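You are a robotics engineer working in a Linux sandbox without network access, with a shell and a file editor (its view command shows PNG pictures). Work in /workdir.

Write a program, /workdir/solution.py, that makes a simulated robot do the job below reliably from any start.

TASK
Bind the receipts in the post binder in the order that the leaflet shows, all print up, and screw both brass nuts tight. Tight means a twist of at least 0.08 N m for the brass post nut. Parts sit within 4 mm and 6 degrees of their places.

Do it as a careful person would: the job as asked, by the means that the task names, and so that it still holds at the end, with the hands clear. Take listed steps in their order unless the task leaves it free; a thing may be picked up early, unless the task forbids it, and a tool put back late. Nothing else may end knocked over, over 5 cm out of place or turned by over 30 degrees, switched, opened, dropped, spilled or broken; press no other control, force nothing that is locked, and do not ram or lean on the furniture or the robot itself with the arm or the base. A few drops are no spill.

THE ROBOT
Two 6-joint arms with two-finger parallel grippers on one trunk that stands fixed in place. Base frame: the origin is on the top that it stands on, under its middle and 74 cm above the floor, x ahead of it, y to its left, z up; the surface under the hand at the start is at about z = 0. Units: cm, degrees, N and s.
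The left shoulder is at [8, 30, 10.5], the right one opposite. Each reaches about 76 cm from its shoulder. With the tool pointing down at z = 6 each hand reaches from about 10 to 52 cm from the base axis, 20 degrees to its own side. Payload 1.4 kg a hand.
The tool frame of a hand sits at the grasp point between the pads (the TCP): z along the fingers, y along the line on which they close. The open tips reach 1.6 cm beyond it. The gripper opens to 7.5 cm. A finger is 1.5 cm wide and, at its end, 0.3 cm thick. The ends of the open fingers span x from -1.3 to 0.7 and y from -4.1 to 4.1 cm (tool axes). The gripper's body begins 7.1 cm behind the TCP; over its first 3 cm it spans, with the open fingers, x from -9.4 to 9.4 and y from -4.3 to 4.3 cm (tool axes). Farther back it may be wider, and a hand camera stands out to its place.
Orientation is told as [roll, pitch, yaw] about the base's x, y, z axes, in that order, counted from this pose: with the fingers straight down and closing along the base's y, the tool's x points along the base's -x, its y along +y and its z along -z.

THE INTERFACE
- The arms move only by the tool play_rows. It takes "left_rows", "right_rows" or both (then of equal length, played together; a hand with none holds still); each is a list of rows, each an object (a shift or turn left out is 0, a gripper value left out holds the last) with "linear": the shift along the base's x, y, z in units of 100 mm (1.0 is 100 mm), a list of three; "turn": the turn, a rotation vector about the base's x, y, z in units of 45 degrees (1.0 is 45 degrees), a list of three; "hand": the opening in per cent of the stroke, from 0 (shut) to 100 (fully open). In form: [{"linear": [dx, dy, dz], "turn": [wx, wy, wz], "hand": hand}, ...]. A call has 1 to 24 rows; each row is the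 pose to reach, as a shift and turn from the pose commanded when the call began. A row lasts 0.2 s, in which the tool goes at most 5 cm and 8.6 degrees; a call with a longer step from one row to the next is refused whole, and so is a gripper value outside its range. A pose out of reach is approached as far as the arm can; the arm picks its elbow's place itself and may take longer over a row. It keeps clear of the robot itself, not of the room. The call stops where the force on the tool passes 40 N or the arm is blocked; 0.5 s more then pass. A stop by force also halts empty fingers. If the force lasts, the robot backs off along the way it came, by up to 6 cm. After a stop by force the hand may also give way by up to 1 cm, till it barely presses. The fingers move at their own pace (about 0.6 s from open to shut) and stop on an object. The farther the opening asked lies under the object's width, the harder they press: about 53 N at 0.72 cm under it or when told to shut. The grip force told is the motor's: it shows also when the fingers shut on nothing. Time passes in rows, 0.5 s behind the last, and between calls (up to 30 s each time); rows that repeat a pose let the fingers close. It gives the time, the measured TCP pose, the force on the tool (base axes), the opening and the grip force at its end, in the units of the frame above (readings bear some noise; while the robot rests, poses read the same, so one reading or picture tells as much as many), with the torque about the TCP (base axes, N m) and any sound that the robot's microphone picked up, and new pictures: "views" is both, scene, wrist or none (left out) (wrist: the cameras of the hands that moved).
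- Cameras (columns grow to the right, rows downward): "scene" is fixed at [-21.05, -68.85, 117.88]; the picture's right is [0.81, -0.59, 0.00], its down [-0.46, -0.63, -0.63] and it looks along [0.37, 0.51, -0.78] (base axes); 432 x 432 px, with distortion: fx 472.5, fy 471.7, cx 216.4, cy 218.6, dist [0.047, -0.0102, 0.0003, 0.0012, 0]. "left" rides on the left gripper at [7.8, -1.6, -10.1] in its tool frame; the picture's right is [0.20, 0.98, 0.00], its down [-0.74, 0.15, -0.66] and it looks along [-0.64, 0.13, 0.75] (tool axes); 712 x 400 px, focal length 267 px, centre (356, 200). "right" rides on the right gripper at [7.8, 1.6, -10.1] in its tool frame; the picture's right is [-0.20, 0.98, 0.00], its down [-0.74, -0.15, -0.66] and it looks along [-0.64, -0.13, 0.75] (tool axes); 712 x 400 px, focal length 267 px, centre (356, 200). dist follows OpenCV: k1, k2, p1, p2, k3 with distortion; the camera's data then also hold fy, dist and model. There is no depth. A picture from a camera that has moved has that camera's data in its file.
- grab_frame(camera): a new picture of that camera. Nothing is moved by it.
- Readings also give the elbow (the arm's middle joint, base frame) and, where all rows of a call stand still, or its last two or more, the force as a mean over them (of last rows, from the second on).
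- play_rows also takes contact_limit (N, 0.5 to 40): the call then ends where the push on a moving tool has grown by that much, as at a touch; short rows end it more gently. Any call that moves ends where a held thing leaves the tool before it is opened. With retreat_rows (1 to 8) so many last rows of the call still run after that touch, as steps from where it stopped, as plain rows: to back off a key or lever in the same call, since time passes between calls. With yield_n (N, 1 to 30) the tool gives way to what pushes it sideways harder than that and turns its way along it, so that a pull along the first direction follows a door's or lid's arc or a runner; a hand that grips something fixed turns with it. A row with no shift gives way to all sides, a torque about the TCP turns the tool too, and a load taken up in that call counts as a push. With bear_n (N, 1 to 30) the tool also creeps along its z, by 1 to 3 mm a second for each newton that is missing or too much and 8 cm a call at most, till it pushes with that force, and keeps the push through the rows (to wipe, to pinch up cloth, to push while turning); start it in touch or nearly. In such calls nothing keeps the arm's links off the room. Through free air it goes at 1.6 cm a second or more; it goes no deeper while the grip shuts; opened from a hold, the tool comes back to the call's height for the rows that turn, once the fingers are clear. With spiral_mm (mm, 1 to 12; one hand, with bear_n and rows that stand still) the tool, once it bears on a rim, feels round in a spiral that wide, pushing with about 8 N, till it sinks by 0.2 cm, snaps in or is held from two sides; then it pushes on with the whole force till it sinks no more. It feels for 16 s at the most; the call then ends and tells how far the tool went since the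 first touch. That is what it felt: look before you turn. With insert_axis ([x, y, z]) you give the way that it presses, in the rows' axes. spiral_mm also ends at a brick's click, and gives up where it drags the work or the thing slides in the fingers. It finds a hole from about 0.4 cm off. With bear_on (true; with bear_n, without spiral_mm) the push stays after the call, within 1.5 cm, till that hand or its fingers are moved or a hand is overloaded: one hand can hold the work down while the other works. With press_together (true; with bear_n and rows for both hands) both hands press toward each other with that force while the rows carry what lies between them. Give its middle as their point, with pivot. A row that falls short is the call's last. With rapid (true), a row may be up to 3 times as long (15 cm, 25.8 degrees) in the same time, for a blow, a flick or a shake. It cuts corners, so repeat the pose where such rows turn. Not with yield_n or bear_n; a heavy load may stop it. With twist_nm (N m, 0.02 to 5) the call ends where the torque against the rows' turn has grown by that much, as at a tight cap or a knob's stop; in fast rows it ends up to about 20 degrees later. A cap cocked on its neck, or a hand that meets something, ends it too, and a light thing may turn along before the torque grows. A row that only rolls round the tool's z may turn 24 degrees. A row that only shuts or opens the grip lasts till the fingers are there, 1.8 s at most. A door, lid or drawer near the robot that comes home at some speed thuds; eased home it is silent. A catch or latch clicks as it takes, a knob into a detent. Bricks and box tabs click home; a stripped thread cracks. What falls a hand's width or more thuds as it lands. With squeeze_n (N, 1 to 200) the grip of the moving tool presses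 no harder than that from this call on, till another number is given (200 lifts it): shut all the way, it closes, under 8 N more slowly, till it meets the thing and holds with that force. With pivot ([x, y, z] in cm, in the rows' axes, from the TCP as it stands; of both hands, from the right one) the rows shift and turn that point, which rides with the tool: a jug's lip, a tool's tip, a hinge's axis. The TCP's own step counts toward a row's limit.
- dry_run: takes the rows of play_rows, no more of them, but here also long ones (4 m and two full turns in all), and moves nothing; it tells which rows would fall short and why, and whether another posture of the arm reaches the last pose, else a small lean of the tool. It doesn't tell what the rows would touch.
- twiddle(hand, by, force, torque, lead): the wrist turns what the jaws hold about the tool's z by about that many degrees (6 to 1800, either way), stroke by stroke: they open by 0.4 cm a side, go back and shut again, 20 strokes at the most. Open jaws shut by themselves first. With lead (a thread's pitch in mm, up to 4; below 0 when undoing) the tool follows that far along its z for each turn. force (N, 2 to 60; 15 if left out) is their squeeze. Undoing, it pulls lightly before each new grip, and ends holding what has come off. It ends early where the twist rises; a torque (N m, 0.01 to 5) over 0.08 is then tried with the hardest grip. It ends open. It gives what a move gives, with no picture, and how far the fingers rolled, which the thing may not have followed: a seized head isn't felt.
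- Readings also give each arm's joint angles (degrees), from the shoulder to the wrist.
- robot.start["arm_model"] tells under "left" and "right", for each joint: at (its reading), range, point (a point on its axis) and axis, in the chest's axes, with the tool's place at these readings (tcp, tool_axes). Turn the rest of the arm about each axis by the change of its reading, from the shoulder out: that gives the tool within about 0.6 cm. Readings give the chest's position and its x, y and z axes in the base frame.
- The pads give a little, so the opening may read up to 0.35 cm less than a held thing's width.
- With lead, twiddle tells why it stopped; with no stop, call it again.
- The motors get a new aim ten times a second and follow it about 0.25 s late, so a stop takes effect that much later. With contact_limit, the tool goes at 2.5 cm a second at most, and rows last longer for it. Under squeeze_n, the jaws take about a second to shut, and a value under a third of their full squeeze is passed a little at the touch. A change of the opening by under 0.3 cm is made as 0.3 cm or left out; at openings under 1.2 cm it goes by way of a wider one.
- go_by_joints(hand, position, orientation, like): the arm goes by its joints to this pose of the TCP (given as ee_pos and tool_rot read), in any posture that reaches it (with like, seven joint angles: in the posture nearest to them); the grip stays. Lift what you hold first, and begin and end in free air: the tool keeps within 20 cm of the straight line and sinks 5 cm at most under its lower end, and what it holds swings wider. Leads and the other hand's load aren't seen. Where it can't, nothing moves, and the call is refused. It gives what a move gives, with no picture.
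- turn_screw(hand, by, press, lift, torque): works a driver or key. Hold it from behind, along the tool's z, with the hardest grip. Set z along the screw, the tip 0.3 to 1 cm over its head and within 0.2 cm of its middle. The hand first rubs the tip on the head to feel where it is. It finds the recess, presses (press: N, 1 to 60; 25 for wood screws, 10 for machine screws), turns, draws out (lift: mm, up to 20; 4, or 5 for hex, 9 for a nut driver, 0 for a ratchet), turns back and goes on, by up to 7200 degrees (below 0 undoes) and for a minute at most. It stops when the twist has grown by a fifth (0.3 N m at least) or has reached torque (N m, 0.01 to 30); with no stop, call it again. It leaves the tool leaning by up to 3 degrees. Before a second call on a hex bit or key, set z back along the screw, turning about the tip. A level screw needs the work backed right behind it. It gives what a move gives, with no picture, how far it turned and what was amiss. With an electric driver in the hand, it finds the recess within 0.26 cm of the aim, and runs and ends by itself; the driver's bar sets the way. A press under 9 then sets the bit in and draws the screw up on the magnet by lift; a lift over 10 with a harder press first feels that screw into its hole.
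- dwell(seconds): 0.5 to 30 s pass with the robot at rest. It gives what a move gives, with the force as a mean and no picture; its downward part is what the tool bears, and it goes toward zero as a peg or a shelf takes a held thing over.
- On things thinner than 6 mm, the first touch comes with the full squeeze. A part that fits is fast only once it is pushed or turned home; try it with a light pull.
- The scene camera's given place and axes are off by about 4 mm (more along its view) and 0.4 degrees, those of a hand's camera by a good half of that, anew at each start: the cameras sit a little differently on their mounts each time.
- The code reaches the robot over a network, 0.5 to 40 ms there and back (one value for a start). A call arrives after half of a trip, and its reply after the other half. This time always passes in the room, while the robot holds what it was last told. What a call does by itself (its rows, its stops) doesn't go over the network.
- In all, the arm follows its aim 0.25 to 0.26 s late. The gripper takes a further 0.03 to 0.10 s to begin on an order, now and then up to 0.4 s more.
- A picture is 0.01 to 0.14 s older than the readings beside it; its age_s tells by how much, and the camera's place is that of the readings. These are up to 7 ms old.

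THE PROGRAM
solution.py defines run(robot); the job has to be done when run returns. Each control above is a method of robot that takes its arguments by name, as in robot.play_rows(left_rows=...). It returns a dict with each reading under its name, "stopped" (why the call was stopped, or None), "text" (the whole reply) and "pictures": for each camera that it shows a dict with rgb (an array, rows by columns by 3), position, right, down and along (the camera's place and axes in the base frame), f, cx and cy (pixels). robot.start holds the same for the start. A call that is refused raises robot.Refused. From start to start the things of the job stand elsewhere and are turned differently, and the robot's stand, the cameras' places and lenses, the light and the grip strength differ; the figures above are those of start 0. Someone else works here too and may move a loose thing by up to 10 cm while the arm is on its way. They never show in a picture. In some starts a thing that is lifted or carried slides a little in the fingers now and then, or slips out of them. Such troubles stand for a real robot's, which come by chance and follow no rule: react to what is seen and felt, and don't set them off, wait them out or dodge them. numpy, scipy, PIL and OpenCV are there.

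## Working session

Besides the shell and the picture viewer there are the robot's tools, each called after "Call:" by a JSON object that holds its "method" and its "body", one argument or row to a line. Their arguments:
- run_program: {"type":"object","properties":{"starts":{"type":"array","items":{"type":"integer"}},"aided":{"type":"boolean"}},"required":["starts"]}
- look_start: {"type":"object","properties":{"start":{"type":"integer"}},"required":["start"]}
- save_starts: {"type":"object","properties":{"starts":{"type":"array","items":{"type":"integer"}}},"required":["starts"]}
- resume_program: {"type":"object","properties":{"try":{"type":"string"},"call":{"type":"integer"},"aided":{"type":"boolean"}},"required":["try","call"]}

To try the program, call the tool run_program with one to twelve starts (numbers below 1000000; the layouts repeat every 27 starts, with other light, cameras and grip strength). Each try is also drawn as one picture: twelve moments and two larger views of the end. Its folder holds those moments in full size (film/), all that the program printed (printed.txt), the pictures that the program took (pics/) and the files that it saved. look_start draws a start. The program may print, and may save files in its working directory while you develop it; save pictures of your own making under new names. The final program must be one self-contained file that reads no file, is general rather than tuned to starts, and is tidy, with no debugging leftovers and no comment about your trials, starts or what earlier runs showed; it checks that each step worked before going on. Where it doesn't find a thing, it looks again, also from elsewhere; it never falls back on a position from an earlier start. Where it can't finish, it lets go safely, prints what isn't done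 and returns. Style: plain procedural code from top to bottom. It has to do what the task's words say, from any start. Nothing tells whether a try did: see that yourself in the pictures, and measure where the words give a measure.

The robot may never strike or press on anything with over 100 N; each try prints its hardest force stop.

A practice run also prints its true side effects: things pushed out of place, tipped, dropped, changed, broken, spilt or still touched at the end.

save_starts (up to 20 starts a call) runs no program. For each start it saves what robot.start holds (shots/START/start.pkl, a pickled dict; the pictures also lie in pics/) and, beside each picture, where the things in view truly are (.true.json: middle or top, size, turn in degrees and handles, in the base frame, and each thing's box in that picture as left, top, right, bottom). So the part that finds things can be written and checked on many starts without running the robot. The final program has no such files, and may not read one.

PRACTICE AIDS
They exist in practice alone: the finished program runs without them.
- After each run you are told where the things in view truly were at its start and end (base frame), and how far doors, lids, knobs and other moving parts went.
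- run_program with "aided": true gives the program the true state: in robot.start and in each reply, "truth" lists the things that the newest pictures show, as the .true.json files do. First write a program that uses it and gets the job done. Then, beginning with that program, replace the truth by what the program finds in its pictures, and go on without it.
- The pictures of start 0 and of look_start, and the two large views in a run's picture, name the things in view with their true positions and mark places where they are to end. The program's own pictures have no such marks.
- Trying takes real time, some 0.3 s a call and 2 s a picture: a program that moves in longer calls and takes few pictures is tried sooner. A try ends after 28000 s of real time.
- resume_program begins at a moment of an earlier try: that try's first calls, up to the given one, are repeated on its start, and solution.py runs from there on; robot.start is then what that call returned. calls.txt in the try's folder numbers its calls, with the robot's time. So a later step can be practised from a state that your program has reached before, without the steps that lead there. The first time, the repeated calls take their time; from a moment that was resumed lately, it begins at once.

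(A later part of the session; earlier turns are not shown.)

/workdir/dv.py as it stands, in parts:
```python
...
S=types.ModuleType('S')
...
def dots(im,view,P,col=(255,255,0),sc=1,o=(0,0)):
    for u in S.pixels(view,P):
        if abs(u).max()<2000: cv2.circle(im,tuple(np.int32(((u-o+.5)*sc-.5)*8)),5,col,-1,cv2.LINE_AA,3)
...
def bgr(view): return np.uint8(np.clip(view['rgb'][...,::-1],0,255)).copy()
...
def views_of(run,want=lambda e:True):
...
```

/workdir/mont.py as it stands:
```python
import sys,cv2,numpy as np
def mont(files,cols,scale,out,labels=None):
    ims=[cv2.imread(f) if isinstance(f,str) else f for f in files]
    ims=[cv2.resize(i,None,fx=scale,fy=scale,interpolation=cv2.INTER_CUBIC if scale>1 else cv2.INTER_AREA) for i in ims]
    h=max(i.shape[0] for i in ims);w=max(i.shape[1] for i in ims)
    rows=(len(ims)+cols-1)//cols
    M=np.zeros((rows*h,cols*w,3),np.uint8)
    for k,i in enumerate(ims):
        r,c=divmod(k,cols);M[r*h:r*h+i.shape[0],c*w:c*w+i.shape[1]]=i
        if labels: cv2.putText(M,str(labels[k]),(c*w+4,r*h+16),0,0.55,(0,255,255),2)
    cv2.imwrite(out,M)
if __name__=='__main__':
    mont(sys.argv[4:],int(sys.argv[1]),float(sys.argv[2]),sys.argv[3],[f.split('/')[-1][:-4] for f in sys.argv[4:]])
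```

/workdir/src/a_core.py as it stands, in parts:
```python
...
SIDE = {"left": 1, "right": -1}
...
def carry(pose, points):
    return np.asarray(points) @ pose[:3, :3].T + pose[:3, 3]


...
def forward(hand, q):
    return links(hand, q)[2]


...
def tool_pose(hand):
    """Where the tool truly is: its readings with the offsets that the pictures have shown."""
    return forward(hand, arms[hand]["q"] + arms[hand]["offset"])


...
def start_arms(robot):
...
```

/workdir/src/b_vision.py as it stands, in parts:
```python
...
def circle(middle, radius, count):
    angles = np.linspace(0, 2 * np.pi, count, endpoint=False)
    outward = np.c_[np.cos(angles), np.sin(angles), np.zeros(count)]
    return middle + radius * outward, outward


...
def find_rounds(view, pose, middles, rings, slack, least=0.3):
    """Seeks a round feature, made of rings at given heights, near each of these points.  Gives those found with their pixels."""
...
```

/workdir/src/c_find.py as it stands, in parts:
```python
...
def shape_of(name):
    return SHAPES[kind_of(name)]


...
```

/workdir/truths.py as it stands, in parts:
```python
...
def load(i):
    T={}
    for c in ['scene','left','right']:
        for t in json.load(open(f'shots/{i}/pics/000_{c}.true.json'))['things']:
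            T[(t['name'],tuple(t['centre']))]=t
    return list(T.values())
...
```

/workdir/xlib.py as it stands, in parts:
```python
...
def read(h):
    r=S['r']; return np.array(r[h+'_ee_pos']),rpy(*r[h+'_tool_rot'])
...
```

```bash
cd /workdir; echo 71a; ./nt 031_start71 130 156 22 190; echo 71b; ./nt 031_start71 280 335 36 190
```

```text
71a
[132] stud [ 0. -1.25] 0.48
[132] stud [-0.25 -0.75] 0.46
[132] top green bundle ag 0.93 seen 1.00 d [ 0.09 -0.08 0.2 ] [-0.65 -0.92 -0.08] T[32.4, 37.9] y-89.0 t0 z[0.9, 1.8] T[32.4, 37.4] y-90.0 t0 z[0.0, 8.3]
[132] studs [-0.69 -0.91 -1.2 0.17] [-0.01 0.06 -0.09 0.06]
[132] == plan orange card left straight lean 16 along -1 [0. 0. 1.3] [ 0. -0. 0.] from [46.19 61.55 1.5 ] [0. 0. 2.]
[136] stud [ 1.5 -2.75] 0.4
[136] stud [ 1. -1.75] 0.58
[136] top green bundle ag 0.92 seen 0.67 d [-0.13 -0.18 -0.09] [-0.15 0.42 -0.11] T[32.4, 37.9] y-89.0 t0 z[0.9, 1.8] T[32.4, 37.4] y-90.0 t0 z[0.0, 8.3]
[136] studs [ 1.45 -2.54 0.98 -1.75] [-0.09 0.04 -0.07 0.04]
[139] close orange card [-0.73 -0.12 0.02] [ 0. 0. -1.67] T[46.8, 62.3] y1.0 t0 z[1.3, 1.5]
[142] gripped [0.23 0.23 0.59] F [-0.4, 0.8, 2.7] T [-0.08, 0.01, -0.11] w 7.5 g 0.1
[142] TROUBLE orange card the fingers do not get down beside it
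[145] == plan orange card left straight lean 16 along -1 [0. 0. 1.3] [-0. 0. -0.] from [45.47 61.41 1.52] [0. 0. 0.33]
[148] stud [ 0.75 -3. ] 0.33
[148] stud [ 1. -2.5] 0.46
[148] top green bundle ag 0.98 seen 0.68 d [ 0.05 -0.04 0.02] [ 0.01 0.11 -0.06] T[32.4, 37.9] y-89.0 t0 z[0.9, 1.8] T[32.4, 37.4] y-90.0 t0 z[0.0, 8.3]
[148] studs [ 0.7 -2.83 0.98 -2.5 ] [-0.06 0.03 -0.13 0.17]
[151] close orange card [-0.17 -0.09 -0. ] [ 0. 0. -0.18] T[46.8, 62.3] y1.0 t0 z[1.3, 1.5]
[155] gripped [ 0.04 -0. 0.15] F [-2.4, -1.7, 3.7] T [-0.18, -0.02, -0.15] w 5.49 g 58.0
71b
[281] stud [-0.75 -3.25] 0.43
[281] stud [ 0.25 -0.5 ] 0.52
[281] top red card ag 0.88 seen 0.82 d [-0.14 -0.14 0.15] [-0.15 0.52 -0.28] T[32.5, 37.3] y-89.0 t0 z[3.9, 4.1] T[32.4, 37.4] y-90.0 t0 z[0.0, 8.3]
[281] studs [-0.68 -2.64 0.33 -0.59] [-0.1 -0.04 0.02 0.53]
[283] == relay red bundle left straight lean -20 along 3 [20. 21.92 0.9 ] [ 0. 0. -80.] from [17.97 28.99 0.93] [ 0. 0. -6.64] 0
[286] close red bundle [ 0.38 0.23 -0.03] [ 0. 0. -0.11] T[18.8, 30.0] y-8.0 t0 z[0.0, 0.9]
[289] gripped [0.76 0.12 1.46] F [-3.3, -8.1, 30.2] T [1.23, -3.33, -1.06] w 7.43 g 0.1
[289] TROUBLE red bundle the fingers do not get down beside it
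[294] == relay red bundle left straight lean -20 along 5 [20. 21.92 0.9 ] [ 0. 0. -80.] from [17.96 28.9 0.94] [ 0. 0. -6.59] 0
[297] close red bundle [ 0.36 0.28 -0.03] [ 0. 0. -0.01] T[18.8, 30.0] y-8.0 t0 z[0.0, 0.9]
[300] gripped [-0.09 -0.2 0.76] F [1.4, -4.4, 15.5] T [0.54, -0.64, -0.53] w 7.45 g 0.1
[300] TROUBLE red bundle the fingers do not get down beside it
[305] == relay red bundle left straight lean -20 along 3 [20. 21.92 0.9 ] [ 0. 0. -80.] from [18.01 29.01 0.94] [ 0. 0. -6.54] 0
[308] close red bundle [ 0.34 0.28 -0.05] [ 0. 0. -0.15] T[18.8, 30.0] y-8.0 t0 z[0.0, 0.9]
[308] TROUBLE red bundle another grip is needed
[313] == relay red bundle left straight lean -20 along 5 [20. 21.92 0.9 ] [ 0. 0. -80.] from [17.94 28.97 0.92] [ 0. 0. -6.53] 0
[316] close red bundle [ 0.32 0.27 -0.02] [ 0. 0. -0.19] T[18.8, 30.0] y-8.0 t0 z[0.0, 0.9]
[319] gripped [-0.1 -0.19 0.77] F [1.2, -3.0, 14.4] T [0.37, -0.62, -0.34] w 7.45 g 0.1
[319] TROUBLE red bundle the fingers do not get down beside it
[324] == relay red bundle left straight lean -20 along 3 [20. 21.92 0.9 ] [ 0. 0. -80.] from [18.02 29.06 0.92] [ 0. 0. -6.49] 0
[327] close red bundle [ 0.29 0.2 -0.03] [ 0. 0. -0.21] T[18.8, 30.0] y-8.0 t0 z[0.0, 0.9]
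[331] gripped [0.24 0.21 0.15] F [1.3, 0.2, 9.0] T [-0.13, -0.5, -0.02] w 5.49 g 58.2
[333] held red bundle ag 0.99 seen 0.56 d [-0.1 0.24 -0.1 ] [-0.03 0.23 0.87] T[18.5, 29.9] y-7.0 t2 z[3.9, 5.1] 
```

```bash
cd /workdir; cat > t62.py <<'E'
import glob,re,collections
stat=collections.defaultdict(list)
for f in sorted(glob.glob('runs/0[23][19]_start*/notes.txt')):
    if not ('029' in f or '031' in f): continue
    cur=None;seq=[]
    for l in open(f):
        m=re.match(r'\[(\d+) \d+s\] (.*)',l)
        if not m: continue
        t=m.group(2)
        if t.startswith('== plan'):
            if cur and seq: stat[cur].append((f[5:8]+f[14:16],''.join(seq)))
            cur=t.split()[2] if t.split()[2] in('cover','strip') else t.split()[3]; seq=[]
        elif t.startswith('dip'):
            s=float(t.split('sunk')[1].split()[0]); seq.append('D' if s>0.5 else 'x')
        elif t.startswith('press'):
            seq.append('p' if ' 1.2 ' in t else 'P')
        elif t.startswith('TROUBLE'): seq.append('!')
    if cur and seq: stat[cur].append((f[5:8]+f[14:16],''.join(seq)))
for k,v in stat.items():
    print(k,len(v),collections.Counter(s for _,s in v).most_common())
E
python3 t62.py | cut -c1-900
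```

```text
card 89 [('!', 34), ('Dp', 25), ('DpP', 6), ('DpPDp', 4), ('xxxxxxx!', 3), ('DpPDpP', 3), ('DpPDpPDpPDp', 3), ('DpPPDp', 1), ('DpPPDp!!!!!!!!!!!!', 1), ('xDpP', 1), ('!!', 1), ('DpPDpPDp', 1), ('Dp!', 1), ('xxDp', 1), ('DpPDpPDpP', 1), ('xDpP!!!!', 1), ('xDp', 1), ('DpPDp!!', 1)]
bundle 77 [('Dp', 30), ('!', 28), ('DpP', 8), ('DpPDp', 3), ('DpP!', 2), ('DpPPxxxxxxDp!!!!', 1), ('DpPPDp', 1), ('DpPDpPDp', 1), ('xDp', 1), ('DpPDpP', 1), ('DpPDpPDpPDp', 1)]
cover 16 [('!', 5), ('Dp', 4), ('DpP', 3), ('xxDp', 1), ('Dp!', 1), ('xDpP', 1), ('xDpP!', 1)]
strip 12 [('xDpP', 3), ('!', 2), ('DpPP', 2), ('xxxxDpP', 1), ('DpP', 1), ('xxDpP', 1), ('DpP!', 1), ('Dp', 1)]
nut 23 [('D', 6), ('!', 6), ('xx', 2), ('xxxxxxx!', 2), ('D!!!!!!!!!!', 1), ('xD', 1), ('x!!!!!!!!!', 1), ('D!', 1), ('x', 1), ('x!!', 1), ('x!!!!!!!', 1)]
```

```bash
cd /workdir; echo 78; ./nt 031_start78 660 700 30 230 | grep -v "^\[[0-9]*\] stud "; echo 81; ./nt 031_start81 215 262 24 260 | grep -v "^\[[0-9]*\] stud "
```

```text
78
[662] == plan second nut left straight lean -10 along 0 [4. 1.7 8.45] [ -0. -0. -60.] from [ 19.85 -19.22 1.3 ] [ 0. 0. 60.]
[667] top cover ag 0.92 seen 0.69 d [0.36 0.26 0.11] [ 1.51 -1.15 -1.48] T[32.6, 8.1] y-92.0 t0 z[6.1, 6.6] T[32.5, 7.4] y-92.0 t0 z[0.0, 8.3]
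[667] studs [2.33 0.54] [0.12 0.07 0.01 0. ]
[667] top strip ag 0.82 seen 1.00 d [-0.08 -0.18 -0.11] [-0.24 0.48 0.15] T[34.2, 8.0] y-92.0 t0 z[6.6, 7.1] T[32.5, 7.4] y-92.0 t0 z[0.0, 8.3]
[667] top first nut ag 0.83 seen 1.00 d [-0.07 -0.14 7.84] [-0.16 0.03 0. ] N[19.5, -19.1, 0.7] y156.0 t0 z[0.0, 1.3] N[34.4, 11.9, 8.0] y-125.0 t0 z[7.4, 8.7] T[32.5, 7.4] y-92.0 t0 z[0.0, 8.3]
[671] close second nut [-1.38 2.52 0. ] [ 0. 0. -60.] N[19.5, -19.1, 0.7] y156.0 t0 z[0.0, 1.3] N[34.4, 11.9, 8.0] y-125.0 t0 z[7.4, 8.7]
[675] close second nut [-0.11 -0.26 0. ] [0. 0. 0.] N[19.5, -19.1, 0.7] y156.0 t0 z[0.0, 1.3] N[34.4, 11.9, 8.0] y-125.0 t0 z[7.4, 8.7]
[676] !! play_rows None ["left hand out of reach, approached as far as the arm can: row 7 (row 7: the arm would meet the robot's body; short by 0.7 cm and 1.0 degrees)"]
[676] TROUBLE second nut a move was stopped
[680] == plan second nut left straight lean 16 along -1 [4. 1.7 8.45] [-0. 0. 40.] from [ 16.87 -19.42 1.3 ] [0. 0. 0.]
[684] top cover ag 0.96 seen 0.47 d [-0.14 -0.07 -0.06] [-0.37 1.2 0.37] T[32.6, 8.1] y-92.0 t0 z[6.1, 6.6] T[32.5, 7.4] y-92.0 t0 z[0.0, 8.3]
[684] studs [-0.79 -0.35] [ 0.02 -0.04 -0. -0. ]
[684] top strip ag 0.62 seen 1.00 d [-0.02 -0.01 -0.05] [-0.27 -0.06 -0.04] T[34.2, 8.0] y-92.0 t0 z[6.6, 7.1] T[32.5, 7.4] y-92.0 t0 z[0.0, 8.3]
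[684] top first nut ag 0.83 seen 1.00 d [-0.03 0.14 7.87] [-0.36 0.03 0. ] N[19.5, -19.1, 0.7] y156.0 t0 z[0.0, 1.3] N[34.4, 11.9, 8.0] y-125.0 t0 z[7.4, 8.7] T[32.5, 7.4] y-92.0 t0 z[0.0, 8.3]
[687] close second nut [ 0.3 -0.62 0. ] [ 0. 0. -0.] N[19.5, -19.1, 0.7] y156.0 t0 z[0.0, 1.3] N[34.4, 11.9, 8.0] y-125.0 t0 z[7.4, 8.7]
[690] gripped [-0.15 -0.13 0.43] F [2.5, -7.4, 10.8] T [0.16, 0.31, -0.22] w 4.56 g 0.1
[690] TROUBLE second nut the fingers do not get down beside it
[694] == plan second nut right straight lean -20 along 0 [4. 1.7 8.45] [ 0. -0. -100.] from [ 17.17 -20.04 1.3 ] [ 0. 0. -0.]
[700] top cover ag 0.76 seen 0.32 d [-0.14 -0.01 -0.05] [-0.11 0.32 0.26] T[32.6, 8.1] y-92.0 t0 z[6.1, 6.6] T[32.5, 7.4] y-92.0 t0 z[0.0, 8.3]
[700] studs [ 1.09 -1.38] [ 0.09 0.06 -0.01 0. ]
[700] top strip ag 0.83 seen 0.78 d [-0.11 -0.16 -0.04] [-0.19 -0.29 0.49] T[34.2, 8.0] y-92.0 t0 z[6.6, 7.1] T[32.5, 7.4] y-92.0 t0 z[0.0, 8.3]
[700] top first nut ag 0.83 seen 1.00 d [-0.13 -0.08 8.05] [ 0.06 -0.28 -0. ] N[19.5, -19.1, 0.7] y156.0 t0 z[0.0, 1.3] N[34.4, 11.9, 8.0] y-125.0 t0 z[7.4, 8.7] T[32.5, 7.4] y-92.0 t0 z[0.0, 8.3]
81
[217] top blue card ag 0.89 seen 0.97 d [-0.33 -0.23 0.23] [-0.25 0.03 -0.15] T[32.4, 2.5] y-90.0 t0 z[2.9, 3.1] T[32.4, 2.5] y-90.0 t0 z[0.0, 8.3]
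[217] studs [-0.09 2.71 0.81 1. ] [ 0.13 0.06 -0.04 0.25]
[221] draw in blue bundle [ 65.65 -25.57 1.65] [ 1.19 -31.99 4.13] [-9.74 -2.29 0. ] [0. 0. 0.]
[224] !! play_rows stopped in row 3 (right hand): the arm was blocked; the commanded pose is now the measured one ['the right forearm leant on something, up to 32 N', 'stopped in row 3 (right hand): the arm was blocked; the commanded pose is now the measured o
[224] TROUBLE blue bundle a move was stopped
[239] draw in blue bundle [ 65.44 -25.91 1.65] [ 1.1 -31.99 3.84] [-9.75 -2.21 0. ] [0. 0. 0.]
[241] !! play_rows stopped in row 7 (right hand): the arm was blocked; the commanded pose is now the measured one ['the right forearm leant on something, up to 12 N', 'stopped in row 7 (right hand): the arm was blocked; the commanded pose is now the measured o
[241] TROUBLE blue bundle a move was stopped
[247] draw in blue bundle [ 65.52 -25.66 1.65] [ 1.16 -31.99 4.06] [-9.75 -2.23 0. ] [0. 0. 0.]
[253] == plan blue bundle right flip lean 8 along 0 [0. 0. 3.3] [ 0. -0. -0.] from [ 53.5 -28.88 0.9 ] [ 0. 0. 104.54]
[255] top blue card ag 0.92 seen 0.99 d [ 0.23 -0.37 0.2 ] [-0.63 0.94 -2.16] T[32.4, 2.5] y-90.0 t0 z[2.9, 3.1] T[32.4, 2.5] y-90.0 t0 z[0.0, 8.3]
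[258] top blue card ag 0.91 seen 0.87 d [-0.09 -0.14 -0.07] [ 0.29 -0.37 -0.49] T[32.4, 2.5] y-90.0 t0 z[2.9, 3.1] T[32.4, 2.5] y-90.0 t0 z[0.0, 8.3]
[258] studs [-1.14 -0.71 -0.24 -1.68] [ 0.06 0.02 -0.01 -0.51]
[262] close blue bundle [ 0.38 -0.13 -0.02] [0. 0. 0.13] T[54.3, -29.2] y105.0 t0 z[0.0, 0.9]
```

```bash
cd /workdir; echo 60; ./nt 031_start60 630 680 40 150 ; ./nt 031_start60 850 870 12 330| grep -v "^\[[0-9]*\] stud "
```

```text
60
[632] stud [0. 1.25] 0.35
[632] stud [-0.25 1.25] 0.25
[632] top cover ag 0.95 seen 0.67 d [ 0.11 0.02 -0.04] [0.45 0.2 0.34] T[32.5, 18.0] y-91.0 t0 z[6.1, 6.6] T[32.5, 17.3] y-91.0 t0 z[0.0, 8.3]
[634] stud [0.25 1.5 ] 0.32
[634] stud [2. 0.5] 0.28
[634] top cover ag 0.94 seen 0.67 d [ 0.13 -0.49 -0.01] [ 0. -0.48 -0.51] T[32.5, 18.0] y-91.0 t0 z[6.1, 6.6] T[32.5, 17.3] y-91.0 t0 z[0.0, 8.3]
[637] stud [0.25 1. ] 0.35
[637] stud [1.25 0.5 ] 0.24
[637] top cover ag 0.96 seen 0.67 d [ 0.01 0.04 -0.03] [0.33 0.45 0.41] T[32.5, 18.0] y-91.0 t0 z[6.1, 6.6] T[32.5, 17.3] y-91.0 t0 z[0.0, 8.3]
[639] stud [0.5 1.5] 0.29
[639] stud [2.25 0.25] 0.28
[639] top cover ag 0.93 seen 0.67 d [ 0.11 -0.53 -0.01] [ 0.03 0.35 -0.37] T[32.5, 18.0] y-91.0 t0 z[6.1, 6.6] T[32.5, 17.3] y-91.0 t0 z[0.0, 8.3]
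[642] stud [0.75 1.25] 0.3
[642] stud [0.5 1.25] 0.23
[642] top cover ag 0.92 seen 0.67 d [0.02 0.03 0.01] [0.24 0.29 0.28] T[32.5, 18.0] y-91.0 t0 z[6.1, 6.6] T[32.5, 17.3] y-91.0 t0 z[0.0, 8.3]
[642] TROUBLE first nut the binder is not to be seen
[646] == plan first nut left straight lean 8 along -0 [-4. 1.7 8.45] [ 0. 0. 80.] from [29.81 -6.19 1.3 ] [ 0. 0. -0.]
[649] stud [-1. 1.5] 0.31
[649] stud [ 2. -0.25] 0.3
[649] top cover ag 0.95 seen 0.72 d [ 0.05 0. -0.1 ] [0.93 0.04 0.46] T[32.5, 18.0] y-91.0 t0 z[6.1, 6.6] T[32.5, 17.3] y-91.0 t0 z[0.0, 8.3]
[649] studs [-0.98 1.47 1.84 -0.21] [ 0.01 0.18 -0.17 -0.71]
[649] top strip ag 0.19 seen 0.96 d [-0.07 0.02 0.01] [-0.07 -0.01 0.01] T[34.2, 17.9] y-90.0 t0 z[7.4, 7.9] T[32.5, 17.3] y-91.0 t0 z[0.0, 8.3]
[651] stud [0.75 1.25] 0.33
[651] stud [0. 2.25] 0.29
[651] top cover ag 0.94 seen 0.67 d [ 0.15 -0.26 0.02] [0.71 0.45 0.29] T[32.5, 18.0] y-91.0 t0 z[6.1, 6.6] T[32.5, 17.3] y-91.0 t0 z[0.0, 8.3]
[654] stud [ 0.5 -2.25] 0.34
[654] stud [ 1.75 -0.25] 0.3
[654] top cover ag 0.95 seen 0.72 d [-0.09 0.13 -0.06] [ 0.43 -0.03 0.08] T[32.5, 18.0] y-91.0 t0 z[6.1, 6.6] T[32.5, 17.3] y-91.0 t0 z[0.0, 8.3]
[654] studs [ 0.52 -2.28 1.66 -0.21] [-0.01 -0.02 -0.09 0.99]
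[654] top strip ag 0.16 seen 0.98 d [ 0. -0. 0.02] [ 0.06 -0.22 0.28] T[34.2, 17.9] y-90.0 t0 z[7.4, 7.9] T[32.5, 17.3] y-91.0 t0 z[0.0, 8.3]
[656] stud [0.25 0.5 ] 0.31
[656] stud [1.75 0.25] 0.29
[656] top cover ag 0.97 seen 0.67 d [ 0.19 -0.36 0.02] [ 0.16 0.09 -0.04] T[32.5, 18.0] y-91.0 t0 z[6.1, 6.6] T[32.5, 17.3] y-91.0 t0 z[0.0, 8.3]
[659] stud [ 0.25 -2.25] 0.33
[659] stud [ 1.75 -0.5 ] 0.32
[659] top cover ag 0.92 seen 0.67 d [-0.06 0.15 -0.08] [ 0.01 -0.21 0.04] T[32.5, 18.0] y-91.0 t0 z[6.1, 6.6] T[32.5, 17.3] y-91.0 t0 z[0.0, 8.3]
[659] studs [ 0.31 -2.36 1.72 -0.39] [-0. -0.02 -0.11 0.96]
[659] top strip ag 0.16 seen 0.98 d [-0.01 0.06 0.06] [ 0.09 0.22 -0.27] T[34.2, 17.9] y-90.0 t0 z[7.4, 7.9] T[32.5, 17.3] y-91.0 t0 z[0.0, 8.3]
[661] stud [0.5 0.5] 0.26
[661] stud [-0.25 2. ] 0.26
[850] stroke 0 z 8.54 at 40 of 40 F [4.2, -4.1, 1.1] T [-0.13, -0.18, 0.11] w 2.0 g 16.2 T[32.6, 17.2] y-92.0 t0 z[0.0, 8.3]
[855] top first nut ag 0.68 seen 1.00 d [ 0.03 -0.13 0.03] [-0.46 -0.02 -0. ] N[59.1, -15.9, 0.7] y-170.0 t0 z[0.0, 1.3] N[34.4, 21.7, 8.1] y62.0 t0 z[7.4, 8.7] T[32.6, 17.2] y-92.0 t0 z[0.0, 8.3]
[858] stroke 0 z 8.57 at 40 of 40 F [2.3, -3.7, 0.6] T [0.0, -0.17, 0.04] w 2.0 g 16.6 T[32.6, 17.2] y-92.0 t0 z[0.0, 8.3]
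[863] top first nut ag 0.66 seen 1.00 d [-0.01 0.01 -0.05] [-0.31 -0.19 -0. ] N[59.1, -15.9, 0.7] y-170.0 t0 z[0.0, 1.3] N[34.4, 21.7, 8.0] y-163.0 t0 z[7.4, 8.7] T[32.6, 17.2] y-92.0 t0 z[0.0, 8.3]
[865] stroke 1 z 8.52 at 5 of 40 F [5.1, 0.4, 2.9] T [-0.16, -0.17, -0.24] w 2.0 g 16.0 T[32.6, 17.2] y-92.0 t0 z[0.0, 8.3]
[866] !! play_rows None ["left hand out of reach, approached as far as the arm can: row 1 (row 1: the arm can't take that pose from this posture; short by 0.0 cm and 3.0 degrees)"]
[869] top first nut ag 0.60 seen 1.00 d [-0.03 0.1 -0.15] [-0.41 -0.3 0. ] N[59.1, -15.9, 0.7] y-170.0 t0 z[0.0, 1.3] N[34.4, 21.7, 8.0] y-176.0 t0 z[7.4, 8.7] T[32.6, 17.2] y-92.0 t0 z[0.0, 8.3]
```

```bash
cd /workdir; ls runs/031_start81 | head -30 | tr '\n' ' '; sed -n 221,226p runs/031_start81/calls.txt | cut -c1-700; sed -n 240,242p runs/031_start81/calls.txt | cut -c1-700; echo; sed -n 674,678p runs/031_start78/calls.txt | cut -c1-500
```

```text
calls.txt film film.png layout.json log.pkl notes.txt pics printed.txt solution.py state_112.pkl state_151.pkl state_166.pkl state_191.pkl state_217.pkl state_227.pkl state_243.pkl state_251.pkl state_28.pkl state_280.pkl state_303.pkl state_329.pkl state_342.pkl state_384.pkl state_39.pkl state_399.pkl state_426.pkl state_447.pkl state_478.pkl state_498.pkl state_52.pkl 221 426.1 s grab_frame
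222 428.3 s play_rows
223 430.2 s play_rows
224 431.2 s play_rows
225 431.9 s play_rows
226 432.8 s play_rows
240 463.5 s play_rows
241 465.2 s play_rows
242 466.1 s play_rows

674 1436.8 s play_rows
675 1436.8 s grab_frame
676 1438.9 s play_rows
677 1439.8 s play_rows
678 1441.2 s play_rows
```

```bash
cd /workdir; cat dv.py | head -40; cat t42.py; ls runs/031_start81/pics | grep -E "^(221|227|239|243)"; python3 - <<'E'
import pickle,numpy as np
np.set_printoptions(precision=1,suppress=True)
for e in pickle.load(open('runs/031_start78/log.pkl','rb')):
    if e['n'] in (671,675,687): print(e['n'],e['hand'],e['q'],e['offset'])
for e in pickle.load(open('runs/031_start81/log.pkl','rb')):
    if e['n'] in (221,239,247): print(e['n'],e['hand'],e['q'],e['offset'],e['truth'].get('blue banded receipt bundle'))
E
```

```text
import importlib.util,pickle,sys,glob,json,numpy as np,cv2,types,time,os
np.set_printoptions(precision=2,suppress=True,linewidth=200)
S=types.ModuleType('S')
exec(compile(''.join(open(f).read() for f in sorted(glob.glob('/workdir/src/[a-y]_*.py'))),'sol','exec'),S.__dict__)
S.note=lambda *a:None
from mont import mont
def dots(im,view,P,col=(255,255,0),sc=1,o=(0,0)):
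    for u in S.pixels(view,P):
        if abs(u).max()<2000: cv2.circle(im,tuple(np.int32(((u-o+.5)*sc-.5)*8)),5,col,-1,cv2.LINE_AA,3)
def draw(im,view,shape,pose,col=(255,255,0),sc=1,o=(0,0)):
    p,_=S.outline(shape,S.carry(S.inverse(pose),view['pose'][:3,3]),'both')
    if len(shape['holes']): p=np.vstack([p,S.hole_rims(shape)[0]])
    dots(im,view,S.carry(pose,p),col,sc,o)
def bgr(view): return np.uint8(np.clip(view['rgb'][...,::-1],0,255)).copy()
def crop(v,x0,y0,x1,y1,sc): return cv2.resize(v['raw'][y0:y1,x0:x1,::-1],None,fx=sc,fy=sc,interpolation=cv2.INTER_CUBIC)
def views_of(run,want=lambda e:True):
    d=glob.glob(f'/workdir/runs/{run}*')[0]
    L=pickle.load(open(d+'/log.pkl','rb'))
    fs=sorted((f for f in glob.glob(d+'/pics/*.png') if not os.path.basename(f).startswith('000')),key=lambda f:int(os.path.basename(f).split('_')[0]))
    S.start_arms(types.SimpleNamespace(start=pickle.load(open('/workdir/shots/0/start.pkl','rb'))))
    for e,f in zip(L,fs[len(fs)-len(L):] if len(fs)>=len(L) and len(L)%10 else fs):
        if not want(e): continue
        a=S.arms[e['hand']];a.update({k:e[k] for k in('q','offset','doubt','width','holds','grasped')})
        a['mount']=e.get('mount',a['mount']);S.things.clear();S.things.update(e['things']);S.bound[:]=e['bound']
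        pic=json.load(open(f[:-4]+'.json'));pic['rgb']=cv2.imread(f)[...,::-1]
        v=S.make_view(e['hand'],pic);v['log']=e;v['raw']=pic['rgb'];v['file']=f
        yield v
from dv import *
# raw crops: run:n ...
ims=[]
for arg in sys.argv[1:]:
    run,ns=arg.split(':');ns=[int(x) for x in ns.split(',')]
    for v in views_of(run,lambda e:e['n'] in ns):
        im=crop(v,150,0,560,330,1.25);cv2.putText(im,'%s %d %s'%(run[-3:],v['log']['n'],v['log']['tag']),(2,12),0,.5,(255,0,0));ims.append(im)
mont(ims,3,1,'v/a.png')
227_left.json
227_left.png
671 left [ 66.3  52.1  42.4  76.9  81.4 108.9] [ 0.   1.  -0.   4.6 -0.9 -2.2]
675 left [  85.    45.5   55.3   69.4  100.1 -112.9] [ 0.   1.  -0.   4.6 -0.9 -2.2]
687 left [77.4 50.7 45.1 64.  90.1 -0.2] [-0.   1.  -0.2  4.1 -1.3 -2.1]
221 right [ 3.9 52.  26.7 78.3 91.5  0.1] [ 0.  -0.1  0.4  2.  -1.5  1.1] {'name': 'blue banded receipt bundle', 'centre': [61.9, -27.4, 0.5], 'size': [13.0, 5.6, 0.9], 'yaw': 103.0, 'tilt': 0, 'foot_top_z': [0.0, 0.9]}
239 right [ 3.2 51.6 28.3 75.9 91.5 -1.4] [ 0.   0.3  0.3  2.5 -1.1  1.2] {'name': 'blue banded receipt bundle', 'centre': [61.9, -27.4, 0.5], 'size': [13.0, 5.6, 0.9], 'yaw': 103.0, 'tilt': 0, 'foot_top_z': [0.0, 0.9]}
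247 right [ 3.2 51.5 27.6 77.8 91.3 -1.3] [ 0.   0.5  0.2  2.4 -1.2  1.3] {'name': 'blue banded receipt bundle', 'centre': [61.9, -27.4, 0.5], 'size': [13.0, 5.6, 0.9], 'yaw': 103.0, 'tilt': 0, 'foot_top_z': [0.0, 0.9]}
```

```bash
cd /workdir; python3 - <<'E'
from dv import *
ims=[]
for v in views_of('031_start81',lambda e:e['n'] in (221,)):
    ims.append(bgr(v))
im=cv2.imread('shots/0/pics/000_scene.png')
ims.append(cv2.resize(im[40:300,100:432],(712,557),interpolation=cv2.INTER_CUBIC))
cv2.imwrite('v/a.png',np.vstack(ims))
E
grep -n "leant\|side effect" -r runs/031_start81/printed.txt | head; ls runs/031_start81/film | head -20 | tr '\n' ' '
```

```text
00_0s.png 01_60s.png 02_101s.png 03_160s.png 04_264s.png 05_367s.png 06_572s.png 07_744s.png 08_919s.png 09_1139s.png 10_1337s.png 11_1628s.png 
```

View /workdir/v/a.png

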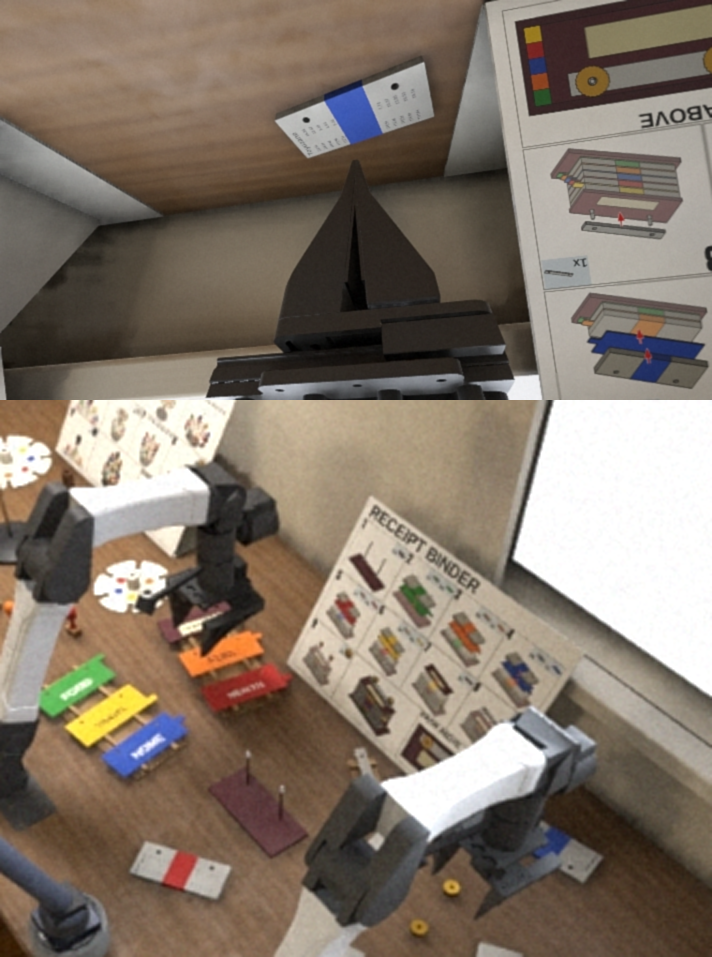

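```bash
cd /workdir; python3 - <<'E'
from dv import *
ims=[]
j=json.load(open('shots/0/pics/000_scene.json'));print({k:j[k] for k in j if k!='rgb'})
R=np.array([j['right'],j['down'],j['along']]);p=np.array(j['position'])
def ps(P):
    l=(np.array(P)-p)@R.T;return l[...,:2]/l[...,2:]*j['f']+[j['cx'],j['cy']]
im=cv2.imread('shots/0/pics/000_scene.png');sc=4
c=cv2.resize(im[110:280,280:432],None,fx=sc,fy=sc,interpolation=cv2.INTER_CUBIC)
for v in views_of('031_start81',lambda e:e['n'] in (221,)):
    b=bgr(v)
    for (x,z),col in (((66,16),(0,0,255)),((70,16),(0,255,0)),((66,20),(255,0,0)),((74,0),(0,255,255))):
        P=[(x,y,z) for y in range(-60,-15,2)]
        dots(b,v,P,col)
        for u in ps(P): cv2.circle(c,tuple(np.int32((u-[280,110])*sc)),2,col,-1)
o=np.zeros((680,712+608,3),np.uint8);o[:400,:712]=b;o[:,712:]=c
cv2.imwrite('v/a.png',o)
E
```

```text
{'position': [-21.05, -68.85, 117.88], 'right': [0.8081, -0.5891, 0.0], 'down': [-0.4594, -0.6302, -0.626], 'along': [0.3688, 0.5059, -0.7798], 'f': 472.5, 'cx': 216.4, 'cy': 218.6, 'fy': 471.7, 'dist': [0.047, -0.0102, 0.0003, 0.0012, 0], 'model': 'radial', 'age_s': 0.098}
```

View /workdir/v/a.png

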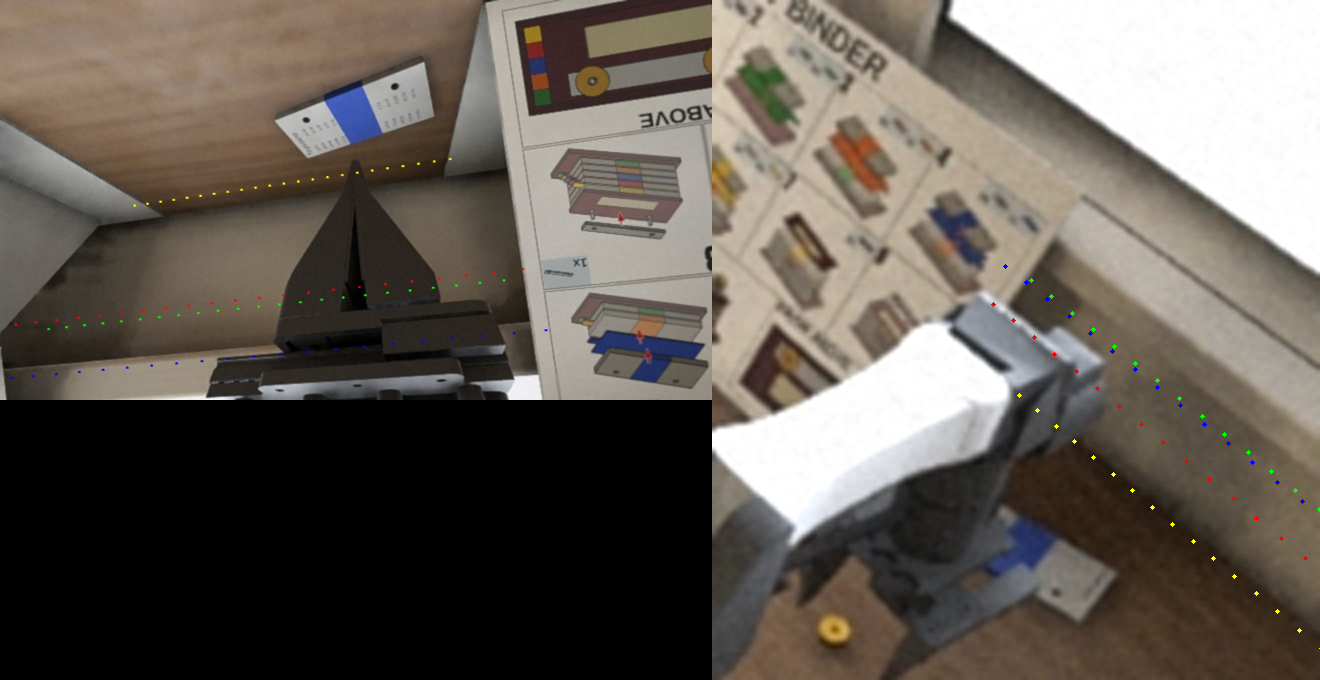

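```bash
cd /workdir; for f in runs/029_start*/notes.txt runs/031_start*/notes.txt; do awk -v f=$f '/== plan strip/{on=1; printf "\n%s %s %s %s: ", substr(f,6,11), $6,$7,$9} /== plan first nut/{on=0} on&&/ dip /{for(i=1;i<=NF;i++) if($i=="sunk") printf "D%s ", $(i+1)} on&&/ press /{printf "p%s ", $NF} on&&/ lowered /{printf "L%s ", $0~/x/?"":""} on&&/top strip/{n=split($0,a,"z\\["); printf "S%s(ag%s) ", substr(a[2],1,8), $6} on&&/TROUBLE/{printf "! "}' $f; done | cut -c1-260; echo
```

```text
029_start59 left straight 0: ! 
029_start59 left straight 8: ! 
029_start59 left straight -10: D0.93 p1.28 p1.35 p1.48 L S6.6, 7.1(ag0.78) 
029_start61 left straight 0: D1.03 p1.16 p1.25 p1.34 L S6.6, 7.1(ag0.94) 
031_start57 left straight 0: D-0.06 D0.92 p1.08 p1.35 L S6.6, 7.1(ag1.00) 
031_start60 left straight 0: D0.19 D0.17 D0.21 D0.11 D0.86 p1.0 p1.43 L S7.4, 7.9(ag0.74) 
031_start63 left straight 16: D0.86 p1.36 p1.53 L S6.6, 7.1(ag0.99) 
031_start71 left straight 0: D0.17 D0.39 D1.01 p1.27 p1.35 L S7.4, 7.9(ag0.70) 
031_start78 left straight 8: D1.02 p1.29 p1.42 ! 
031_start78 left straight 16: D0.94 p1.59 L S6.6, 7.1(ag0.96) 
031_start81 right straight 16: D0.04 D0.82 p0.94 p1.08 L S6.6, 7.1(ag0.98) 
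031_start86 left straight 0: D0.40 D1.02 p1.33 p1.45 L S7.4, 7.9(ag0.85) 
```

```bash
cd /workdir; ./nt 031_start60 676 800 200 215 | grep -v "^\[[0-9]*\] stud\|top cover\|close\|studs" | sed 's/T\[32.[0-9], 17.[0-9]\] y-9[0-9].0 t0 z\[0.0, 8.3\]//; s/N\[59.1[^N]*//' | cut -c1-165| head -42
```

```text
[680] gripped [ 0.05 -0.19 0.19] F [1.4, -0.5, 3.4] T [0.01, 0.16, -0.04] w 2.12 g 57.9
[682] held first nut ag 0.90 seen 0.46 d [0.14 0.28 0.21] [-0.09 1.26 0. ] N[30.4, -5.7, 4.2] y-70.0 t1 z[3.5, 4.9] 
[686] held first nut ag 0.90 seen 0.46 d [-0.05 0.01 0.09] [ 0.25 0.88 -0. ] N[34.2, 21.4, 11.5] y177.0 t3 z[10.8, 12.2] 
[690] dip [ 0.05 -0.01] exp [ 0.03 -0.06] gap 0.59 sunk 0.73 F [-4.5, 1.6, 1.0] T [-0.09, -0.24, 0.08] w 2.07 g 58.3
[691] held first nut ag 0.77 seen 0.48 d [-0.07 -0.06 0.2 ] [-0.04 1.72 -0. ] N[34.5, 21.9, 8.5] y179.0 t2 z[7.9, 9.2] 
[691] lowered [ 0.21 -0.06 0.02] F [-4.5, 1.6, 1.0] T [-0.09, -0.24, 0.08] w 2.07 g 58.3
[777] TROUBLE first nut it is not to be found
[783] top strip ag 0.49 seen 0.95 d [-0.01 -0.03 -0.04] [-0. -0.05 0.28] T[34.2, 17.9] y-91.0 t0 z[6.6, 7.1] 
[783] top first nut ag 0.70 seen 1.00 d [-0.01 0.15 8.21] [ 0.08 -0.24 -0. ] N[34.2, 21.9, 8.5] y179.0 t0 z[7.8, 9.1] 
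[786] top strip ag 0.67 seen 0.93 d [-0.08 0.06 -0.05] [-0.24 0.31 0.28] T[34.2, 17.9] y-91.0 t0 z[6.6, 7.1] 
[786] top first nut ag 0.78 seen 1.00 d [-0.08 0.1 8.18] [-0.14 -0.08 -0. ] N[34.2, 21.9, 8.5] y179.0 t0 z[7.8, 9.1] 
[789] top first nut ag 0.66 seen 1.00 d [-0.1 0.09 -0.17] [-0.42 -0.21 -0. ] N[34.2, 21.9, 8.5] y179.0 t0 z[7.8, 9.1] 
[792] stroke 0 z 9.03 at 40 of 40 F [3.9, -2.5, 1.7] T [-0.2, -0.15, 0.1] w 2.0 g 16.6 
[797] top first nut ag 0.68 seen 1.00 d [ 0.03 0.04 -0.12] [-0.4 -0.26 -0. ] N[34.3, 21.8, 8.4] y-67.0 t0 z[7.8, 9.1] 
[800] stroke 0 z 8.91 at 40 of 40 F [5.6, -3.0, 0.4] T [-0.11, -0.12, 0.09] w 2.07 g 16.4 
```

```bash
cd /workdir; cat > t63.py <<'E'
import glob,re,pickle,numpy as np
from dv import *
S.start_arms(types.SimpleNamespace(start=pickle.load(open('/workdir/shots/0/start.pkl','rb'))))
for f in sorted(glob.glob('runs/0[23][19]_start*/notes.txt')):
    if not ('029' in f or '031' in f): continue
    L=pickle.load(open(f[:-9]+'log.pkl','rb'));out={}
    for l in open(f):
        m=re.match(r'\[(\d+) \d+s\] dip \[(.*?)\] exp \[(.*?)\] gap (\S+) sunk (\S+)',l)
        if not m: continue
        n=int(m.group(1));e=[e for e in L if e['n']<=n][-1]
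        if e['holds'] not in ('strip','first nut','second nut'): continue
        T=S.forward(e['hand'],e['q']+e['offset']);o=np.array(m.group(2).split(),float)-np.array(m.group(3).split(),float)
        ot=T[:2,:2].T@o*[1,S.SIDE[e['hand']]]
        out.setdefault(e['holds'],[]).append('(%.2f,%.2f|%s|z%.2f)'%(*ot,m.group(5),e['grasped'][2,3]))
    for k,v in out.items(): print(f[5:8],f[14:16],k,' '.join(v))
E
python3 t63.py | cut -c1-250
```

```text
029 59 strip (-0.07,0.05|0.93|z0.97)
029 59 first nut (-0.01,-0.03|0.92|z0.57)
029 61 strip (0.02,-0.08|1.03|z0.83)
029 61 first nut (-0.06,0.03|0.57|z0.53)
029 61 second nut (-0.04,0.03|0.13|z0.75) (0.02,-0.05|0.54|z0.70)
031 57 strip (-0.07,0.01|-0.06|z1.43) (0.01,-0.07|0.92|z1.20)
031 57 first nut (0.00,-0.05|-0.07|z0.74) (0.08,0.03|0.37|z0.67)
031 57 second nut (-0.12,-0.28|0.32|z1.06)
031 60 strip (0.02,-0.08|0.19|z1.40) (-0.01,0.07|0.17|z1.69) (-0.01,-0.08|0.21|z1.72) (0.02,0.10|0.11|z1.73) (-0.16,-0.02|0.86|z1.69)
031 60 first nut (-0.05,-0.02|0.73|z0.82)
031 60 second nut (0.05,0.04|-0.08|z1.12) (-0.03,0.00|-0.16|z0.82) (-0.12,-0.11|0.11|z0.69) (0.04,-0.06|-0.14|z0.48) (-0.06,-0.03|0.26|z0.66) (-0.00,0.21|0.23|z0.59) (0.14,-0.00|-0.06|z0.54) (0.04,0.02|0.45|z0.86)
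031 63 strip (0.04,0.05|0.86|z1.10)
031 63 first nut (-0.05,-0.06|0.05|z0.56) (0.03,0.11|0.43|z0.51)
031 63 second nut (-0.04,-0.06|0.54|z1.11)
031 71 strip (0.05,-0.01|0.17|z1.07) (-0.01,0.02|0.39|z0.93) (-0.14,-0.00|1.01|z1.16)
031 71 first nut (-0.06,0.07|0.61|z1.10)
031 71 second nut (0.03,-0.05|0.70|z0.94)
031 78 strip (-0.02,0.02|1.02|z0.88) (0.00,0.01|0.94|z1.26)
031 78 first nut (-0.05,-0.00|0.59|z0.50)
031 78 second nut (-0.03,0.07|0.15|z1.06) (0.07,-0.03|0.19|z1.04) (-0.08,-0.10|0.17|z1.05) (0.04,-0.08|0.18|z1.05) (-0.01,0.11|0.12|z1.04) (-0.14,-0.11|0.16|z0.99) (0.16,0.17|0.13|z1.05) (-0.07,-0.02|0.51|z0.91)
031 81 strip (0.06,0.01|0.04|z1.45) (-0.01,-0.02|0.82|z1.29)
031 81 first nut (-0.05,0.01|0.34|z1.09)
031 86 strip (-0.01,-0.04|0.40|z0.98) (0.00,0.08|1.02|z1.05)
031 86 first nut (0.07,0.05|0.30|z0.72)
```

```bash
cd /workdir; cat > t64.py <<'E'
from dv import *
import re
sc=[]
def note(tag,name,*a):
    if tag=='stud': sc.append(round(float(a[1]),2))
S.note=note
res={}
for run in ['031_start%d'%s for s in (57,60,63,71,77,78,81,86)]:
    txt=open(glob.glob(f'runs/{run}/notes.txt')[0]).read()
    pressed={int(m.group(1))+1 for m in re.finditer(r'\[(\d+) \d+s\] press',txt)}
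    dips=[int(m.group(1)) for m in re.finditer(r'\[(\d+) \d+s\] dip',txt)]
    for v in views_of(run,lambda e:e['tag']=='see_held' and e['holds'] not in S.NUTS and (e['n'] in pressed or any(0<d-e['n']<5 for d in dips))):
        e=v['log'];h=e['hand'];sc.clear()
        studs=S.carry(S.tool_pose(h)@e['grasped'],S.shape_of(e['holds'])['holes'])
        z=studs[:,2].mean()
        studs[:,2]=S.carry(e['binder'],S.STUD_MIDDLES)[:,2]
        pos=e['n'] in pressed
        if not pos: studs[:,2]=z+(0.8 if e['holds']=='strip' else 1.0)
        S.find_rounds(v,np.eye(4),studs,S.STUD_RINGS,0.7)
        k=e['holds'].split()[-1]
        res.setdefault((k,pos),[]).append((round(np.mean(sc),2),max(sc),run[-2:],e['n']))
for k in sorted(res):
    r=sorted(res[k],reverse=not k[1]);print(k,len(r),'median',r[len(r)//2][0],[tuple(map(str,x)) for x in r[:5]])
E
python3 t64.py | tr -d "'" | cut -c1-250
```

```text
(bundle, False) 55 median 0.16 [(0.34, 0.51, 86, 88), (0.34, 0.49, 78, 308), (0.3, 0.4, 78, 306), (0.28, 0.45, 71, 397), (0.28, 0.42, 71, 123)]
(bundle, True) 37 median 0.56 [(0.3, 0.32, 60, 427), (0.38, 0.45, 57, 176), (0.38, 0.52, 60, 503), (0.4, 0.43, 57, 122), (0.41, 0.43, 71, 354)]
(card, False) 105 median 0.08 [(0.25, 0.31, 63, 59), (0.19, 0.21, 81, 375), (0.17, 0.21, 63, 340), (0.16, 0.19, 71, 265), (0.16, 0.18, 81, 368)]
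(card, True) 38 median 0.54 [(0.35, 0.45, 60, 163), (0.38, 0.41, 60, 238), (0.42, 0.46, 71, 163), (0.43, 0.55, 60, 385), (0.44, 0.47, 60, 531)]
(cover, False) 16 median 0.1 [(0.18, 0.21, 78, 387), (0.18, 0.21, 63, 413), (0.16, 0.2, 81, 439), (0.14, 0.14, 63, 418), (0.12, 0.16, 57, 412)]
(cover, True) 7 median 0.58 [(0.46, 0.51, 71, 473), (0.48, 0.5, 60, 578), (0.56, 0.59, 57, 442), (0.58, 0.65, 78, 391), (0.62, 0.67, 81, 443)]
(strip, False) 18 median 0.24 [(0.3, 0.31, 71, 491), (0.3, 0.31, 60, 597), (0.29, 0.34, 60, 595), (0.28, 0.33, 60, 615), (0.26, 0.31, 60, 606)]
(strip, True) 8 median 0.44 [(0.32, 0.33, 60, 620), (0.38, 0.4, 57, 473), (0.39, 0.44, 81, 474), (0.43, 0.53, 78, 414), (0.44, 0.48, 86, 365)]
```

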